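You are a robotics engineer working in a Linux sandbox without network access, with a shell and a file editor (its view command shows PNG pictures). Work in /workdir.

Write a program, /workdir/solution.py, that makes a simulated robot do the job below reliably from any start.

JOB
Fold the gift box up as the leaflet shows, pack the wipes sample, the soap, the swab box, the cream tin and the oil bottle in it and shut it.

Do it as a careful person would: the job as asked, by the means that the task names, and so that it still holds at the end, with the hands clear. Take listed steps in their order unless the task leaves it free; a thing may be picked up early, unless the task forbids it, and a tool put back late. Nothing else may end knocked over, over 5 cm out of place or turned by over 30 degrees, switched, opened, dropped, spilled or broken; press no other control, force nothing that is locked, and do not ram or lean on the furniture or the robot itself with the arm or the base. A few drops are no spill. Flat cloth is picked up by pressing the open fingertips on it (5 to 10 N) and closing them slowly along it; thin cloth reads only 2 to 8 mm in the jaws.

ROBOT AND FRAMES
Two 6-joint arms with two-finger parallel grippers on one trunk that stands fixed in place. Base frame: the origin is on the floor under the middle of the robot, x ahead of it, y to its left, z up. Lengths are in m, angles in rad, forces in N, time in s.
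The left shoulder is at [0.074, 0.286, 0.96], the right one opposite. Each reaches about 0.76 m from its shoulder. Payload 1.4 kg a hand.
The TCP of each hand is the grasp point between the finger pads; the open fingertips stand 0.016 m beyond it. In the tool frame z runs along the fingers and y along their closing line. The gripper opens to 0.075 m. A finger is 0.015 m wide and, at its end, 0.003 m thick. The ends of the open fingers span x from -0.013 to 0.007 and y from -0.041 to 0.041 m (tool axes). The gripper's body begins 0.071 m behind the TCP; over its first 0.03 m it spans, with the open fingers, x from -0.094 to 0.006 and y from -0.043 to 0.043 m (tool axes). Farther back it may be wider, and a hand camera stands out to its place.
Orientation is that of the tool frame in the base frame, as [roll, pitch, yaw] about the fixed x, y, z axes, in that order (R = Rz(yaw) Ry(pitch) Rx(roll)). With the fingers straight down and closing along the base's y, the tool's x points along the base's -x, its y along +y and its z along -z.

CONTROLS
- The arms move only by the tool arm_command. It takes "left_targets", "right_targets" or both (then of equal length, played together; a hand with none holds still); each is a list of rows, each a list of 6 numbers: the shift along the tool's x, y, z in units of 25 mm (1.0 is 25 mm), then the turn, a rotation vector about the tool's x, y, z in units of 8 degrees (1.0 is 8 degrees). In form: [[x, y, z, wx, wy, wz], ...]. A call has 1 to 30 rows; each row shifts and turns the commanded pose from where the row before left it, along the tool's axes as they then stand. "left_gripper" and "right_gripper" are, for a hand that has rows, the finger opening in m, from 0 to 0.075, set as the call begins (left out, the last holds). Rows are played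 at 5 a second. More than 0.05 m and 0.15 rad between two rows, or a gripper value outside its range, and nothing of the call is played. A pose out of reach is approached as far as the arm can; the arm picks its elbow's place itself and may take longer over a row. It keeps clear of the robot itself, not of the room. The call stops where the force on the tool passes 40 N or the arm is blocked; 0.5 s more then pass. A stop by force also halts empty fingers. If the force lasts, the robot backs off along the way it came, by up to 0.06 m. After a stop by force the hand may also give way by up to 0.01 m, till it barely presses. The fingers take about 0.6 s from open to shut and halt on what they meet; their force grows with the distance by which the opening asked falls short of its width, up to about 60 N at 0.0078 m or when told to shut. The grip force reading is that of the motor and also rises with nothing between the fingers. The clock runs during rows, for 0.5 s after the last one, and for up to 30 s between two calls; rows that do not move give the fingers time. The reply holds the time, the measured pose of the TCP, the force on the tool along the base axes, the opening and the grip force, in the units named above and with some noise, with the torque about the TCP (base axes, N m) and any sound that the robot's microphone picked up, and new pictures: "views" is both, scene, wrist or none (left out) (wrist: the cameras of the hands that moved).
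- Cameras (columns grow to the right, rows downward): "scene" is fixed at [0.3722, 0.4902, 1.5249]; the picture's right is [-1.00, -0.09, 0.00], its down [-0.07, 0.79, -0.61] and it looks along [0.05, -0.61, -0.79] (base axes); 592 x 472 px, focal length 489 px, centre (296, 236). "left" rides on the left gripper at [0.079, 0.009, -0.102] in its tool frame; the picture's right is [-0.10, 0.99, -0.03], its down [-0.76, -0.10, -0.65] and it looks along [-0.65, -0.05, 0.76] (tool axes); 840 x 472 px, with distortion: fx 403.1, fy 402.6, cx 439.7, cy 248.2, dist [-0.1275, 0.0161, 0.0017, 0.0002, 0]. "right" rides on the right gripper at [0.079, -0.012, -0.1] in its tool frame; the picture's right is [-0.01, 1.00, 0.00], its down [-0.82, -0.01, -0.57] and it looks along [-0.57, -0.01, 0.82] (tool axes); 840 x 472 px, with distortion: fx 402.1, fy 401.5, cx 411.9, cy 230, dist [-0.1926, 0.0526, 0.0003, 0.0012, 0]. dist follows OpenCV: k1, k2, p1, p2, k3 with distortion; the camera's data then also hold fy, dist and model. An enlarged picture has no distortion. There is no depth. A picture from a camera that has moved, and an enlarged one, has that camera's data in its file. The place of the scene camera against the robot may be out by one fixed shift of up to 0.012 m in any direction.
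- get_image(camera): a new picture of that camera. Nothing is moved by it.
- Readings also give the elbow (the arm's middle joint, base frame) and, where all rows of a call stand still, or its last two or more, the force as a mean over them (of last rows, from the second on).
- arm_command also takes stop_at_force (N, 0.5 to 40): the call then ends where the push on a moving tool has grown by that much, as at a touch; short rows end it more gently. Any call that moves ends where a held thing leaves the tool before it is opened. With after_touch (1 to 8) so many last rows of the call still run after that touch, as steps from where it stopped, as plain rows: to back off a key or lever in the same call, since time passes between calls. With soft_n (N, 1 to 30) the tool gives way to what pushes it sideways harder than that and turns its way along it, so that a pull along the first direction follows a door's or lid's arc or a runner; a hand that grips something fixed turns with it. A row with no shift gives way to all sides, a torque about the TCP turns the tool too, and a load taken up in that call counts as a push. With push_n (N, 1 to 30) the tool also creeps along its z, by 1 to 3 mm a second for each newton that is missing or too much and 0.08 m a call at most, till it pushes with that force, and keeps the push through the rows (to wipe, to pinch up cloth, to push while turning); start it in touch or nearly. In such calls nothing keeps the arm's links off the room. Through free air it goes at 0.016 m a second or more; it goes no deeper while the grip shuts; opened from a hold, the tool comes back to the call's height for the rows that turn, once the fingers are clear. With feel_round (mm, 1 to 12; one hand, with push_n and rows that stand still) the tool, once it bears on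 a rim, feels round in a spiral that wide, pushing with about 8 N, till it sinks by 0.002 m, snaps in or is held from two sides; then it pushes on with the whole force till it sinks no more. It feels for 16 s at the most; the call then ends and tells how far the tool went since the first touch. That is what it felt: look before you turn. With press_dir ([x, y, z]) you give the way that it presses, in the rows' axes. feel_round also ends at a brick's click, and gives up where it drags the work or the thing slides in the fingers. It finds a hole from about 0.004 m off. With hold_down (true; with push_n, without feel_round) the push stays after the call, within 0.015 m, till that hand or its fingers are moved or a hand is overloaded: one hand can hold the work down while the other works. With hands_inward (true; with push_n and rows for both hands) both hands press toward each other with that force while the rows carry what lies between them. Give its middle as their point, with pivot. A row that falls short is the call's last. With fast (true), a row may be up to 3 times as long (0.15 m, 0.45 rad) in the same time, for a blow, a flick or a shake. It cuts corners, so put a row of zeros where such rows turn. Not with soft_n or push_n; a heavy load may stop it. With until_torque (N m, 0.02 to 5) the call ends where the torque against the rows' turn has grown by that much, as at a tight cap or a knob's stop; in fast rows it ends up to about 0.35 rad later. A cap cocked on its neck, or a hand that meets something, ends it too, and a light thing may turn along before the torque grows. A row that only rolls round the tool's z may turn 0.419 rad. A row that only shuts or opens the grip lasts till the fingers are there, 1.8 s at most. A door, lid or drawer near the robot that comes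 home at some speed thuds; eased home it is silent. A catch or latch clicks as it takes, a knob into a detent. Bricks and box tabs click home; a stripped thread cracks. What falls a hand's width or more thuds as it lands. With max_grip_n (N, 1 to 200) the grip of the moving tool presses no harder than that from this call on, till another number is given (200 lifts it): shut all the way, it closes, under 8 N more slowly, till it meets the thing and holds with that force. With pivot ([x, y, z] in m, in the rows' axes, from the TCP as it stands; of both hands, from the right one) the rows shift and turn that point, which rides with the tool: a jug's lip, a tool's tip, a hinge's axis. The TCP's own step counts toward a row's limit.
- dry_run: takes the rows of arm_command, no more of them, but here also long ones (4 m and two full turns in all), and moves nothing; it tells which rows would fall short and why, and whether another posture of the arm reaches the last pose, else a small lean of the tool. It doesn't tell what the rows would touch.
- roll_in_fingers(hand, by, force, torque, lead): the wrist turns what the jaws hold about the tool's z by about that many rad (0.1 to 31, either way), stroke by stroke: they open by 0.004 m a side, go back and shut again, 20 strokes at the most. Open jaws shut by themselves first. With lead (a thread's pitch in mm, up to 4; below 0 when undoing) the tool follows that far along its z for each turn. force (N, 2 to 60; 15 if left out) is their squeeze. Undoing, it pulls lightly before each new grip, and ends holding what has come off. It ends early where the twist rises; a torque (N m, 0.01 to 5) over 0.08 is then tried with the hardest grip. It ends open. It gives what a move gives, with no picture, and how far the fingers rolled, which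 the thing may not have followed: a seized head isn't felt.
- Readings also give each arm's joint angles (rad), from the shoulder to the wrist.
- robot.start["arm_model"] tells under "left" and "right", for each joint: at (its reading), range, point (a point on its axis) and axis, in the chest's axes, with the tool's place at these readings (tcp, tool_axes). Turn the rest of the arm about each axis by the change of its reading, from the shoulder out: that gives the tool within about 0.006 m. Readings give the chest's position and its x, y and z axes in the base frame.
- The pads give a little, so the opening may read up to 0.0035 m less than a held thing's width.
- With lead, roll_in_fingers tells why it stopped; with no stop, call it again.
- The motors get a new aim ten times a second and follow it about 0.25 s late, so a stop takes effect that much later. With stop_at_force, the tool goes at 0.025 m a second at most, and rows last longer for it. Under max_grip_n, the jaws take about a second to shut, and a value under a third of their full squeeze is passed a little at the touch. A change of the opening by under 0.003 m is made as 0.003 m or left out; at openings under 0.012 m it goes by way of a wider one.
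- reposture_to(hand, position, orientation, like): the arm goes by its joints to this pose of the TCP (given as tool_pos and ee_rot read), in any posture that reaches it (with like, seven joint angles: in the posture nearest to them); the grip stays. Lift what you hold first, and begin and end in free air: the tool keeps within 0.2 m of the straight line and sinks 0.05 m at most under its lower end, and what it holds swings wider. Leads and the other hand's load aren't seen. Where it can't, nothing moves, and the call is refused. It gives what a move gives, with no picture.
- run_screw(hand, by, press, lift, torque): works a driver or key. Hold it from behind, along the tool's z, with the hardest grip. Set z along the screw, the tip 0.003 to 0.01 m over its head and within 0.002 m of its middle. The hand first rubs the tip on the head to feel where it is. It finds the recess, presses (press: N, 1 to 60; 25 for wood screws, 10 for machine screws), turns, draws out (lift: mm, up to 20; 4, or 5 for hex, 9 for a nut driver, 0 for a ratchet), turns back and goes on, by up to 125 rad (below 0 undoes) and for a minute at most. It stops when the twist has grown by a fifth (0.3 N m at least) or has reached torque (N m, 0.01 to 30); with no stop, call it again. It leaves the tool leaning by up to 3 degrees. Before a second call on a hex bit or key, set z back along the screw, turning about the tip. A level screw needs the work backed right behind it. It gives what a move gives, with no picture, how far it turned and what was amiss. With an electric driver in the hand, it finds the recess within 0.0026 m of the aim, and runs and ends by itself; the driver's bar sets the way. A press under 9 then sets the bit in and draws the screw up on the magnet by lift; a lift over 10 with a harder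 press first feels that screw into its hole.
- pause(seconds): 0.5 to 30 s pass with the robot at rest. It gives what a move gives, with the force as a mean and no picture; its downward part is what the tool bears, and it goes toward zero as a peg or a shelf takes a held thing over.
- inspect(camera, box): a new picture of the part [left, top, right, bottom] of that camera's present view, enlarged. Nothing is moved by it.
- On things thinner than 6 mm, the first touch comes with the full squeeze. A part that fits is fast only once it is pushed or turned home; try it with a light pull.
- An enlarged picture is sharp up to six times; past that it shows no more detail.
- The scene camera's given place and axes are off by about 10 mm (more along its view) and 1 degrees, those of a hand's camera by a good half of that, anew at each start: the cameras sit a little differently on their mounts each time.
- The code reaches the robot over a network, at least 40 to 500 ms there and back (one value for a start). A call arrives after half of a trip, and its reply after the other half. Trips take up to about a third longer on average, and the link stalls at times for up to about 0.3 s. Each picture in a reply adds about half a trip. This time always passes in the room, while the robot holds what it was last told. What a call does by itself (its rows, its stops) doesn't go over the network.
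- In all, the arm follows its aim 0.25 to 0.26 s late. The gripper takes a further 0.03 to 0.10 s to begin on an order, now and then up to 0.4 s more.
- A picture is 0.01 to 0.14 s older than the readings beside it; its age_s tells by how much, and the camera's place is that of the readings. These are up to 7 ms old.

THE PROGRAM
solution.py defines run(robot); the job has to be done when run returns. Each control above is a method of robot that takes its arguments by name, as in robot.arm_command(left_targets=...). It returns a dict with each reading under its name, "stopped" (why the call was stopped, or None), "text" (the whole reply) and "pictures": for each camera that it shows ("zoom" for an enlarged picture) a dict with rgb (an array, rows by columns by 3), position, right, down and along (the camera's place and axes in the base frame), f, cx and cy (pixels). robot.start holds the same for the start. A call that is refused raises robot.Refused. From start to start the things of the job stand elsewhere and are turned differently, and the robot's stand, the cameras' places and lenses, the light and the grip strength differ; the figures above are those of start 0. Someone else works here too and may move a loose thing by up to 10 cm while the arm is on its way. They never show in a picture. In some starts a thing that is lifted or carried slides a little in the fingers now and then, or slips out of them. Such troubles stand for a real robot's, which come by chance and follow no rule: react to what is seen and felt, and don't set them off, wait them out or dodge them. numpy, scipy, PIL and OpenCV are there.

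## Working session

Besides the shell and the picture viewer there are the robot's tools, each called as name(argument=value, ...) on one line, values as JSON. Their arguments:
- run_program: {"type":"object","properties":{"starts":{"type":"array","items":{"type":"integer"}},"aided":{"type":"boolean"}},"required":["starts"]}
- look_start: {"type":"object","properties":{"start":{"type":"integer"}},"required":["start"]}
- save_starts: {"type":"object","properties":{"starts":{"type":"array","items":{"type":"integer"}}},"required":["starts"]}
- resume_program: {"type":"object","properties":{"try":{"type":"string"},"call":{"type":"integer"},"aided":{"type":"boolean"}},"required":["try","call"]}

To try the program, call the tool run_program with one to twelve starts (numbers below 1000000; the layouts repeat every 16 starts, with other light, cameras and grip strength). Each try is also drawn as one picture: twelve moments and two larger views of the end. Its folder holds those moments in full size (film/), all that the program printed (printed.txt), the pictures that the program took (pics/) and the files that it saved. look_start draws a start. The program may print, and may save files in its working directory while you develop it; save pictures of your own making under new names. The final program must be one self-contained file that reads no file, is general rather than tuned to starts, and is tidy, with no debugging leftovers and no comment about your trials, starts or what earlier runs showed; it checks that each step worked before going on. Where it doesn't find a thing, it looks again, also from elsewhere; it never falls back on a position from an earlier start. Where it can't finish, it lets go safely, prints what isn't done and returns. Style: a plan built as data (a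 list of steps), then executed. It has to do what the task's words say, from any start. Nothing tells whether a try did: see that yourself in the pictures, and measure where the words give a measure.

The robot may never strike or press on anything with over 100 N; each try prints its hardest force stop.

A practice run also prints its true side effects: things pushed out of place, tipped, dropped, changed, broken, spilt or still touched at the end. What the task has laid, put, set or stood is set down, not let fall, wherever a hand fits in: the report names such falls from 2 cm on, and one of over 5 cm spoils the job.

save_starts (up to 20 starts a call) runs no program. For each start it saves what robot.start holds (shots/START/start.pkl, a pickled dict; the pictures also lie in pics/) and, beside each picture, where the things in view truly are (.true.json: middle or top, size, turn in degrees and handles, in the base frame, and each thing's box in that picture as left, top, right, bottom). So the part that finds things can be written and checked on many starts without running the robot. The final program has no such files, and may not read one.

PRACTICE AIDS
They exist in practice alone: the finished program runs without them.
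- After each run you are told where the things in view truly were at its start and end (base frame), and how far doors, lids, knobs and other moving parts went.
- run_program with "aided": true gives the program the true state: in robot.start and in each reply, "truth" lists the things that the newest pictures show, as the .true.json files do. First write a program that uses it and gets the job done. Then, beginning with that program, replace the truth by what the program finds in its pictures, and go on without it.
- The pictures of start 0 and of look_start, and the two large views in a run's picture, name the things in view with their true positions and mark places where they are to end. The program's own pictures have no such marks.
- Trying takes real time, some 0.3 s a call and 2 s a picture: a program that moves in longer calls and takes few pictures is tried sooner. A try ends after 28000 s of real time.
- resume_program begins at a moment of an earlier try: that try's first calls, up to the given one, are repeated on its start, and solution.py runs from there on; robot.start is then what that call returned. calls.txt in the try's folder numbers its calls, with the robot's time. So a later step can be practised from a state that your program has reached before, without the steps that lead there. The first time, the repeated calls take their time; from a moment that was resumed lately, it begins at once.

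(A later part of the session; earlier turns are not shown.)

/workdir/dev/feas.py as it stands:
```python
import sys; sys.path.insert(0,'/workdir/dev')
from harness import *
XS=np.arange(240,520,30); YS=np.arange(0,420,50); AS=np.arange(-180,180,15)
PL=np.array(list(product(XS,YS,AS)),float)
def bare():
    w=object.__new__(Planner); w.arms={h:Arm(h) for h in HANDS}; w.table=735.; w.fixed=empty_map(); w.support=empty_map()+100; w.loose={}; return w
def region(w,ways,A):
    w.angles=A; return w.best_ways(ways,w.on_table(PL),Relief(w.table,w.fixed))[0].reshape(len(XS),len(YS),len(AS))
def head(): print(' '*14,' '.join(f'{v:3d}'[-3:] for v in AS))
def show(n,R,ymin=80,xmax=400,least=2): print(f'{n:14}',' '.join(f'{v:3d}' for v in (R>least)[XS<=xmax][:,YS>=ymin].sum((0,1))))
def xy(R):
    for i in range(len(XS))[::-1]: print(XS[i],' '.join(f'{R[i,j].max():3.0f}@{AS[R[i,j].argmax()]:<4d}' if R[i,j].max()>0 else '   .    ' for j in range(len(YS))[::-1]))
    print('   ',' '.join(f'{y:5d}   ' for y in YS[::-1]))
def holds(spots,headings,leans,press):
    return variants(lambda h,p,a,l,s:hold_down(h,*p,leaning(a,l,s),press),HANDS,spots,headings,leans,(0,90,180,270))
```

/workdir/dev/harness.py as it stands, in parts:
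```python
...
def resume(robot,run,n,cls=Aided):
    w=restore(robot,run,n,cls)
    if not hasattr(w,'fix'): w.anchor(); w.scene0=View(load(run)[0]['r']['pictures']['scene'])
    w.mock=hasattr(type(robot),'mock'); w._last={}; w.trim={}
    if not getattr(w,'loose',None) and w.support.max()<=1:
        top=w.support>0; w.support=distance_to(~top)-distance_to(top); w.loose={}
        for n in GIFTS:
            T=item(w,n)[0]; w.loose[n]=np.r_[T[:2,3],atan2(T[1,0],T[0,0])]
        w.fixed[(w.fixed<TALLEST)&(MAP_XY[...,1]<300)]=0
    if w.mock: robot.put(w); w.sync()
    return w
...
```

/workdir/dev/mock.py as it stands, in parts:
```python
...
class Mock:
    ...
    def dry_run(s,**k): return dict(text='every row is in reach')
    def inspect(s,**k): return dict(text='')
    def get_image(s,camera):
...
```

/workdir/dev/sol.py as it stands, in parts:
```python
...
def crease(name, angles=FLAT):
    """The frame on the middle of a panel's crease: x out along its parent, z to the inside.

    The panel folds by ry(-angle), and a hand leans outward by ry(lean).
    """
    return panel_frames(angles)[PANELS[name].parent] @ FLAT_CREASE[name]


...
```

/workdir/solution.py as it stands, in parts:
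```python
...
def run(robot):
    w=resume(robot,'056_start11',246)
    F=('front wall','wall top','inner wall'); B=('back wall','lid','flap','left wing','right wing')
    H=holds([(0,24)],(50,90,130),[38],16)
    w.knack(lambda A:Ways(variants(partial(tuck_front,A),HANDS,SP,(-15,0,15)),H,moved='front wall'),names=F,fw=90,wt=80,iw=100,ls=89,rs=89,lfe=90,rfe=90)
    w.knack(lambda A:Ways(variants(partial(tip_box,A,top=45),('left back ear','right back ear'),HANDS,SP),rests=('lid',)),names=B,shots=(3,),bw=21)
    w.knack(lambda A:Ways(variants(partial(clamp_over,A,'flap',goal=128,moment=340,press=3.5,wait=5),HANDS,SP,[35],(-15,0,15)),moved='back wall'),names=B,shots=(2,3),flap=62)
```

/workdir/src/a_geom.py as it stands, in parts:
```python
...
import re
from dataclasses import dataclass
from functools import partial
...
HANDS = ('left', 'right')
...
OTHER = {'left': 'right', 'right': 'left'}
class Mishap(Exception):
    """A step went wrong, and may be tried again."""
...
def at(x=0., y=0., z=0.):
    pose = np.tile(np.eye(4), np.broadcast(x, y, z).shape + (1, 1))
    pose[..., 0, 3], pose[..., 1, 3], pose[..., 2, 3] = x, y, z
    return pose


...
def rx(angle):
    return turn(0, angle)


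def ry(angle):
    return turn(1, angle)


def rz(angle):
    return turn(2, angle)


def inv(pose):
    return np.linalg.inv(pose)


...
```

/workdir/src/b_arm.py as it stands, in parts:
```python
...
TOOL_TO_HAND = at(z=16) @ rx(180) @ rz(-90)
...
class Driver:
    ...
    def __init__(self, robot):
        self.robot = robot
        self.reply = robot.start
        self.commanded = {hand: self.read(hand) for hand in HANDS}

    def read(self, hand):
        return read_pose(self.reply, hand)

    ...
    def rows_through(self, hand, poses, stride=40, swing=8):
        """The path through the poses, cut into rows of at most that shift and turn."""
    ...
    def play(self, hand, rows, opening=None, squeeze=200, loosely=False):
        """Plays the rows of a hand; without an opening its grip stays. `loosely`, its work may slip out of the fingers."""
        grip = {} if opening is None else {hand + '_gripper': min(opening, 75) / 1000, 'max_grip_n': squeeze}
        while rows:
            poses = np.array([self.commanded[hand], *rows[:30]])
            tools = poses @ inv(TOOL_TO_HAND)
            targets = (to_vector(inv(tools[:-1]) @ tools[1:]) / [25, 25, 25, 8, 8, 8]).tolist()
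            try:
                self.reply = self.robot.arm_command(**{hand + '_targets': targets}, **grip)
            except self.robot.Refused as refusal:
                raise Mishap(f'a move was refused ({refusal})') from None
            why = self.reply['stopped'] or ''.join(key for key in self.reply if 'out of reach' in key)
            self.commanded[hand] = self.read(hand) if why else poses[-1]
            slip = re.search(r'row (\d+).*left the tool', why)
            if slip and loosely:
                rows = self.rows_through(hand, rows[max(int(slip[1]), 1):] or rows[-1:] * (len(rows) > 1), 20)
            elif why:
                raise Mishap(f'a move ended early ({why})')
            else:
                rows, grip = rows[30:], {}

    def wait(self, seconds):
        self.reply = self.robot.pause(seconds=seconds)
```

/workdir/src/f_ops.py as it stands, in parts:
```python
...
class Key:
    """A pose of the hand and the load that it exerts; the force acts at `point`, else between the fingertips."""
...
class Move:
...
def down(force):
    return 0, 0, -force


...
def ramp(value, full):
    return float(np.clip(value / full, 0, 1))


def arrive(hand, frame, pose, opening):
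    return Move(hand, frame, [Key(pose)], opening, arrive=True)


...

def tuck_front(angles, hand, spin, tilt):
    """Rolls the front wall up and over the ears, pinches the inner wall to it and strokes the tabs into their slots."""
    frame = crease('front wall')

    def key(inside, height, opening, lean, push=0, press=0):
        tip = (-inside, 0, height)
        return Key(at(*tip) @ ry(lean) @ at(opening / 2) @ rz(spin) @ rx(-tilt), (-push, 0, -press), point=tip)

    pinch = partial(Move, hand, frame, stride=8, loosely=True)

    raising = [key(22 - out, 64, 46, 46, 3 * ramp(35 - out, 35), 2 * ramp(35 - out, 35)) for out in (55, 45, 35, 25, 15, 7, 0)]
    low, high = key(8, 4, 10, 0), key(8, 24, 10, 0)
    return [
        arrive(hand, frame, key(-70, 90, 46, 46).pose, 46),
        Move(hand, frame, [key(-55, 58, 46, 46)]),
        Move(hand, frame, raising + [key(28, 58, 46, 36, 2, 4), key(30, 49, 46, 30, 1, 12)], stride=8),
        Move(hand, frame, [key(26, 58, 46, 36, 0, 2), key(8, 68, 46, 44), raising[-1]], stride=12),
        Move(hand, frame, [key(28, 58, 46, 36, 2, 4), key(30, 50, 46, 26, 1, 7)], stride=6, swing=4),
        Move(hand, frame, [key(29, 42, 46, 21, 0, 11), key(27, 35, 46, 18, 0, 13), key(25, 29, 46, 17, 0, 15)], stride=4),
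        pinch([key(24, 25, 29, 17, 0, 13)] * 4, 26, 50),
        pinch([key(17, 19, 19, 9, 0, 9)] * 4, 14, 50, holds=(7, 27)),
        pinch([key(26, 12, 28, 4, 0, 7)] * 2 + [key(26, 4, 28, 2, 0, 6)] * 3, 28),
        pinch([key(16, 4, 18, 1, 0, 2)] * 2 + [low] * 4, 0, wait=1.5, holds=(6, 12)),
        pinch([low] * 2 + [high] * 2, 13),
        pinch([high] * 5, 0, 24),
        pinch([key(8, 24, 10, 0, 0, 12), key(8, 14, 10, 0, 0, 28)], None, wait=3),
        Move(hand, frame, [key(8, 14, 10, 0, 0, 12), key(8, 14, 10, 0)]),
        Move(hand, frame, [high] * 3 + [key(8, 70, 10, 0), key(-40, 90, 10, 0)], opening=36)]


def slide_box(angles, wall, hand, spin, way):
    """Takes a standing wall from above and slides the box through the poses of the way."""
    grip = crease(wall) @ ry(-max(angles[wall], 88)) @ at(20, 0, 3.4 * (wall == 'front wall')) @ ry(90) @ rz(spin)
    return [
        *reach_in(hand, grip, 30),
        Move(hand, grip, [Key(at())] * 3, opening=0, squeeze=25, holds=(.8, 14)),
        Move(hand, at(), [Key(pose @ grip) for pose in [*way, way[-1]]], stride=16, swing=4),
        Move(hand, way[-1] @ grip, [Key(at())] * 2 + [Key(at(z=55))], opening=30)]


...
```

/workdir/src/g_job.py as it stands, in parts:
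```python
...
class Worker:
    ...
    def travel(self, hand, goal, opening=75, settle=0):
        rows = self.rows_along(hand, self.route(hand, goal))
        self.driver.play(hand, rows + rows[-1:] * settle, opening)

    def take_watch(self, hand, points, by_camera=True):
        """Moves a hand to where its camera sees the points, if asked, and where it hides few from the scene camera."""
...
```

```bash
cd /workdir
python - <<'P'
s=open('src/b_arm.py').read()
a=s.index("            why = self.reply['stopped']"); b=s.index("    def wait(self")
s=s[:a]+'''            self.commanded[hand], other = poses[-1], self.commanded[OTHER[hand]]
            why = self.reply['stopped'] or ''.join(key for key in self.reply if 'out of reach' in key)
            if not why:
                rows, grip = rows[30:], {}
                continue
            for stopped in HANDS if self.reply['stopped'] else [hand]:
                self.commanded[stopped] = self.read(stopped)
                self.adrift.add(stopped)
            slip = re.search(r'row (\\d+).*left the tool', why)
            if not (slip and loosely):
                raise Mishap(f'a move ended early ({why})')
            self.play(OTHER[hand], self.rows_through(OTHER[hand], [other], 15))
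            rows = self.rows_through(hand, rows[max(int(slip[1]), 1) - 1:], 20)

    def anchor(self, hand):
        """After a stop the commanded pose is known only roughly; in free air this makes it exact again."""
        if hand in self.adrift:
            tool = self.commanded[hand] @ inv(TOOL_TO_HAND)
            with suppress(self.robot.Refused):
                self.reply = self.robot.reposture_to(
                    hand=hand, position=(tool[:3, 3] / 1000).tolist(), like=self.reply[hand + '_joint angles'],
                    orientation=Rotation.from_matrix(tool[:3, :3]).as_euler('xyz').tolist())
                self.adrift.remove(hand)

'''+s[b:]
s=s.replace("        self.commanded = {hand: self.read(hand) for hand in HANDS}\n","        self.commanded = {hand: self.read(hand) for hand in HANDS}\n        self.adrift = set()\n        self.clicks = 0\n")
s=s.replace("            self.commanded[hand], other = poses[-1]","            self.clicks += str(self.reply.get('heard')).count('click')\n            self.commanded[hand], other = poses[-1]")
open('src/b_arm.py','w').write(s)
s=open('src/a_geom.py').read()
s=s.replace('from dataclasses import','from contextlib import suppress\nfrom dataclasses import')
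open('src/a_geom.py','w').write(s)
s=open('src/g_job.py').read()
s=s.replace("        self.driver.play(hand, rows + rows[-1:] * settle, opening)\n","        self.driver.play(hand, rows + rows[-1:] * settle, opening)\n        self.driver.anchor(hand)\n")
open('src/g_job.py','w').write(s)
s=open('src/f_ops.py').read()
a=s.index("def tuck_front("); b=s.index("def slide_box(")
s=s[:a]+'''def seat_tabs(hand, spin, tilt, press=30):
    """Presses on the top of the front wall till the tabs click home."""
    def key(rise, force=0, inside=6):
        return Key(at(-inside, 0, 48 + rise) @ rz(spin) @ rx(-tilt), down(force))

    frame = crease('front wall')
    return [
        arrive(hand, frame, key(16).pose, 5),
        Move(hand, frame, [key(16), key(8), key(3), key(0), key(0, 3), key(0, press)], stride=10, wait=2),
        Move(hand, frame, [key(0, 3), key(20), key(45, 0, -30)])]


def tuck_front(hand, spin, tilt):
    """Rolls the front wall up and over the ears, pinches the inner wall to it and strokes the tabs into their slots."""
    def key(inside, height, opening=10, lean=0, push=0, press=0):
        tip = (-inside, 0, height)
        return Key(at(*tip) @ ry(lean) @ at(opening / 2) @ rz(spin) @ rx(-tilt), (-push, 0, -press), point=tip)

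    move = partial(Move, hand, crease('front wall'), stride=8, loosely=True)
    raising = [key(22 - out, 64, 46, 46, 3 * ramp(35 - out, 35), 2 * ramp(35 - out, 35)) for out in (55, 45, 35, 25, 15, 7, 0)]
    low, high = key(8, 4), key(8, 24)
    return [
        arrive(hand, crease('front wall'), key(-70, 90, 46, 46).pose, 46),
        move([key(-55, 58, 46, 46)], stride=20),
        move(raising + [key(28, 58, 46, 36, 2, 4), key(30, 49, 46, 30, 1, 12)]),
        move([key(26, 58, 46, 36, 0, 2), key(8, 72, 46, 44), key(25, 67, 46, 44, 3, 2)], stride=12),
        move([key(32, 59, 46, 36, 2, 4), key(35, 50, 46, 26, 1, 7)], swing=4),
        move([key(34, 42, 46, 20, 0, 11), key(31, 35, 46, 16, 0, 13), key(27, 28, 46, 13, 0, 15)], stride=4),
        move([key(24, 22, 29, 12, 0, 11)] * 4, 26, 50),
        move([key(18, 17, 19, 7, 0, 8)] * 4, 14, 50, holds=(7, 29)),
        move([key(26, 12, 28, 4, 0, 7)] * 2 + [key(26, 4, 28, 2, 0, 6)] * 3, 28),
        move([key(16, 4, 18, 1, 0, 2)] * 2 + [low] * 4, 0, wait=1.5, holds=(6, 12)),
        move([low] * 2 + [high] * 2, 13),
        move([high] * 5, 0, 20),
        move([key(8, 24, press=12), key(8, 14, press=25)], wait=2),
        move([key(8, 14, press=12), key(8, 14)], stride=20),
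        move([key(8, 14)] * 2 + [key(8, 62)], 18, stride=20),
        *seat_tabs(hand, spin, tilt, 22)]


'''+s[b:]
open('src/f_ops.py','w').write(s)
s=open('dev/harness.py').read()
s=s.replace("w._last={}; w.trim={}","w._last={}; w.driver.__dict__.setdefault('adrift',set()); w.driver.__dict__.setdefault('clicks',0)")
open('dev/harness.py','w').write(s)
s=open('dev/mock.py').read()
s=s.replace("    def inspect(","    def reposture_to(s,**k): return s.r\n    def inspect(")
open('dev/mock.py','w').write(s)
P
dev/build; sed -i "s/partial(tuck_front,A)/tuck_front/; s/246)/246); w.driver.adrift=set(HANDS)/" solution.py; python dev/mock.py 11 | head -1
```

```text
ok 35 calls 117 scat: write error: Broken pipe
```

resume_program(try="056_start11", call=246, aided=true)

```text
start 11: the program crashed; ended at 699 s after 16 calls; force stops 0; side effects: gift front is still touched; gift inner is still touched; picture: runs/059_start11/film.png
truly, at the start (base frame, m): gift box middle [0.465, 0.118, 0.733], turned 4.0 degrees; wipes sample middle [0.37, -0.156, 0.742], turned -147.0 degrees; gift box inside top [0.465, 0.12, 0.734], turned 4.0 degrees; soap middle [0.539, -0.197, 0.741], turned 61.0 degrees; swab box middle [0.269, -0.135, 0.74], turned -178.0 degrees; cream tin middle [0.5, -0.087, 0.74], turned 157.0 degrees; oil bottle middle [0.271, 0.061, 0.74], turned -46.0 degrees; gift box left side middle [0.322, 0.107, 0.733], turned to -0.0 degrees (shut 90.0, open 0.0); gift box left front ear middle [0.329, 0.018, 0.733], turned to -0.0 degrees (shut 90.0, open 0.0); gift box left back ear middle [0.315, 0.193, 0.733], turned to 0.0 degrees (shut 90.0, open 0.0); gift box front wall middle [0.472, 0.031, 0.733], turned to -0.1 degrees (shut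 90.0, open 0.0); gift box back wall middle [0.459, 0.204, 0.733], turned to -0.0 degrees (shut 90.0, open 0.0); gift box wall top middle [0.474, 0.006, 0.733], turned to 0.0 degrees (shut 90.0, open 0.0); gift box left lid wing middle [0.319, 0.278, 0.733], turned to 0.0 degrees (shut 90.0, open 0.0); gift box inner wall middle [0.476, -0.02, 0.733], turned to 0.0 degrees (shut 90.0, open 0.0); gift box lid middle [0.452, 0.286, 0.733], turned to 0.1 degrees (shut 90.0, open 0.0)
truly, at the end (base frame, m): gift box middle [0.368, 0.179, 0.734], turned -10.0 degrees; wipes sample middle [0.37, -0.156, 0.742], turned -147.0 degrees; gift box inside top [0.369, 0.181, 0.735], turned -10.0 degrees; soap middle [0.539, -0.197, 0.741], turned 61.0 degrees; swab box middle [0.269, -0.135, 0.74], turned -178.0 degrees; cream tin middle [0.5, -0.087, 0.74], turned 157.0 degrees; oil bottle middle [0.444, -0.236, 0.74], turned 0.0 degrees; gift box front wall middle [0.358, 0.116, 0.756], turned to 88.6 degrees (shut 90.0, open 0.0); gift box inner wall middle [0.36, 0.13, 0.758], turned to 61.3 degrees (shut 90.0, open 0.0); gift box wall top middle [0.358, 0.119, 0.778], turned to 96.9 degrees (shut 90.0, open 0.0); gift box back wall middle [0.383, 0.265, 0.733], turned to 0.1 degrees (shut 90.0, open 0.0); gift box right back ear middle [0.473, 0.222, 0.756], turned to 93.2 degrees (shut 90.0, open 0.0); gift box left back ear middle [0.284, 0.254, 0.756], turned to 92.9 degrees (shut 90.0, open 0.0); gift box right side middle [0.488, 0.159, 0.756], turned to 90.0 degrees (shut 90.0, open 0.0); gift box left side middle [0.249, 0.2, 0.756], turned to 90.0 degrees (shut 90.0, open 0.0); gift box lid middle [0.397, 0.345, 0.733], turned to 0.1 degrees (shut 90.0, open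 0.0)
truly, parts that move: gift box left side turns from 90 (shut) to 0 (open) degrees: -0 at the start, -0 to 90 on the way, 90 at the end; gift box left front ear turns from 90 (shut) to 0 (open) degrees: -0 at the start, -0 to 119.3 on the way, 89.5 at the end; gift box left back ear turns from 90 (shut) to 0 (open) degrees: 0 at the start, 0 to 92.9 on the way, 92.9 at the end; gift box front wall turns from 90 (shut) to 0 (open) degrees: -0.1 at the start, -0.1 to 90.2 on the way, 88.6 at the end; gift box back wall turns from 90 (shut) to 0 (open) degrees: -0 at the start, -0 to 0.2 on the way, 0.1 at the end; gift box wall top turns from 90 (shut) to 0 (open) degrees: 0 at the start, 0 to 96.9 on the way, 96.9 at the end; gift box left lid wing turns from 90 (shut) to 0 (open) degrees: 0 at the start, 0 to 0.5 on the way, 0.5 at the end; gift box inner wall turns from 90 (shut) to 0 (open) degrees: 0 at the start, 0 to 61.3 on the way, 61.3 at the end
Traceback (most recent call last):
  File "solution.py", line 7, in run
    w.knack(lambda A:Ways(variants(tuck_front,HANDS,SP,(-15,0,15)),H,moved='front wall'),names=F,fw=90,wt=80,iw=100,ls=89,rs=89,lfe=90,rfe=90)
    ~~~~~~~^^^^^^^^^^^^^^^^^^^^^^^^^^^^^^^^^^^^^^^^^^^^^^^^^^^^^^^^^^^^^^^^^^^^^^^^^^^^^^^^^^^^^^^^^^^^^^^^^^^^^^^^^^^^^^^^^^^^^^^^^^^^^^^^^^^
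  File "/workdir/dev/harness.py", line 89, in knack
    s.shots=shots; s.perform(moves,s.box); s.shots=(); fake(s,**k); s.look(); save(s,tr(s.driver.robot.truth))
                   ~~~~~~~~~^^^^^^^^^^^^^
  File "/workdir/dev/harness.py", line 82, in perform
    s.i=-1; super().perform(moves,frame)
            ~~~~~~~~~~~~~~~^^^^^^^^^^^^^
  File "/workdir/dev/sol.py", line 1209, in perform
    self.do(move, frame)
    ~~~~~~~^^^^^^^^^^^^^
  File "/workdir/dev/harness.py", line 77, in do
    try: super().do(m,frame)
         ~~~~~~~~~~^^^^^^^^^
  File "/workdir/dev/sol.py", line 1194, in do
    self.driver.play(hand, rows, move.opening, move.squeeze, move.loosely)
    ~~~~~~~~~~~~~~~~^^^^^^^^^^^^^^^^^^^^^^^^^^^^^^^^^^^^^^^^^^^^^^^^^^^^^^
  File "/workdir/dev/sol.py", line 267, in play
    self.play(OTHER[hand], self.rows_through(OTHER[hand], [other], 15))
    ~~~~~~~~~^^^^^^^^^^^^^^^^^^^^^^^^^^^^^^^^^^^^^^^^^^^^^^^^^^^^^^^^^^
  File "/workdir/dev/sol.py", line 266, in play
    raise Mishap(f'a move ended early ({why})')
sol.Mishap: a move ended early (stopped in row 2 (right hand): the held thing left the tool; the commanded pose is now the measured one)
```

```bash
cd /workdir && dev/o 1; grep -B1 -A1 repost runs/059*/calls.txt
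```

```text
== 059_start11
ck 249 ready t 662.9
254 1 r d[-2 -2 1] 0deg F [0 2 -2] o46.1 g0 fw=33 wt=55 iw=1 ls=71 lfe=64 lbe=93 rs=81 rfe=85 rbe=93 (367, 175, 733, -10, 0)
256 3 l d[1 4 -1] 1deg F [-1 -2 -17] o0.0 g43
257 4 r d[0 -3 -8] 0deg F [0 0 -11] o46.4 g3 fw=90 wt=89 iw=6 lfe=119 rs=90 rfe=106
258 5 r d[-1 -1 -1] 0deg F [1 3 -2] o46.1 g0 fw=81 wt=66 iw=3 lfe=91 rs=81 rfe=91
259 6 r d[0 -2 -7] 1deg F [0 -1 -5] o46.2 g1 fw=86 wt=93 iw=8 lfe=94 rs=90 rfe=100
260 7 r d[-1 3 5] 2deg F [0 2 -17] o46.2 g2 wt=94 iw=17 lfe=89 rs=92 rfe=97
262 8 r d[-1 6 -14] 2deg F [0 0 0] o24.5 g9 fw=89 wt=97 iw=61 rs=90 rfe=90 (368, 179, 734, -10, 0) stopped in row 2 (right hand): the held thing left the tool; the commanded pose is now the measured one
250 667.5 s arm_command
251 668.3 s reposture_to
252 673.2 s arm_command
253 674.0 s reposture_to
254 675.0 s arm_command
```

```bash
cd /workdir && ls && wc -l src/*.py dev/* 2>/dev/null; cat solution.py
```

```text
dev
old
pics
runs
shots
solution.py
src
start0
     98 src/a_geom.py
    181 src/b_arm.py
    129 src/c_box.py
    156 src/d_view.py
    133 src/e_room.py
    300 src/f_ops.py
    200 src/g_job.py
    196 src/h_plan.py
      0 dev/__pycache__
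     19 dev/a14.py
     21 dev/a14b.py
     19 dev/a14c.py
     23 dev/a14d.py
    110 dev/base.py
     29 dev/box.py
      5 dev/build
      8 dev/calls.py
     15 dev/feas.py
     37 dev/fit.py
    106 dev/harness.py
     47 dev/mock.py
      2 dev/o
    130 dev/ops.py
     17 dev/showmap.py
   1407 dev/sol.py
     19 dev/top.py
     69 dev/work.py
      9 dev/zooms.py
   3485 total
import sys; sys.path.insert(0,'/workdir/dev')
from feas import *
def run(robot):
    w=resume(robot,'056_start11',246); w.driver.adrift=set(HANDS)
    F=('front wall','wall top','inner wall'); B=('back wall','lid','flap','left wing','right wing')
    H=holds([(0,24)],(50,90,130),[38],16)
    w.knack(lambda A:Ways(variants(tuck_front,HANDS,SP,(-15,0,15)),H,moved='front wall'),names=F,fw=90,wt=80,iw=100,ls=89,rs=89,lfe=90,rfe=90)
    w.knack(lambda A:Ways(variants(partial(tip_box,A,top=45),('left back ear','right back ear'),HANDS,SP),rests=('lid',)),names=B,shots=(3,),bw=21)
    w.knack(lambda A:Ways(variants(partial(clamp_over,A,'flap',goal=128,moment=340,press=3.5,wait=5),HANDS,SP,[35],(-15,0,15)),moved='back wall'),names=B,shots=(2,3),flap=62)
```

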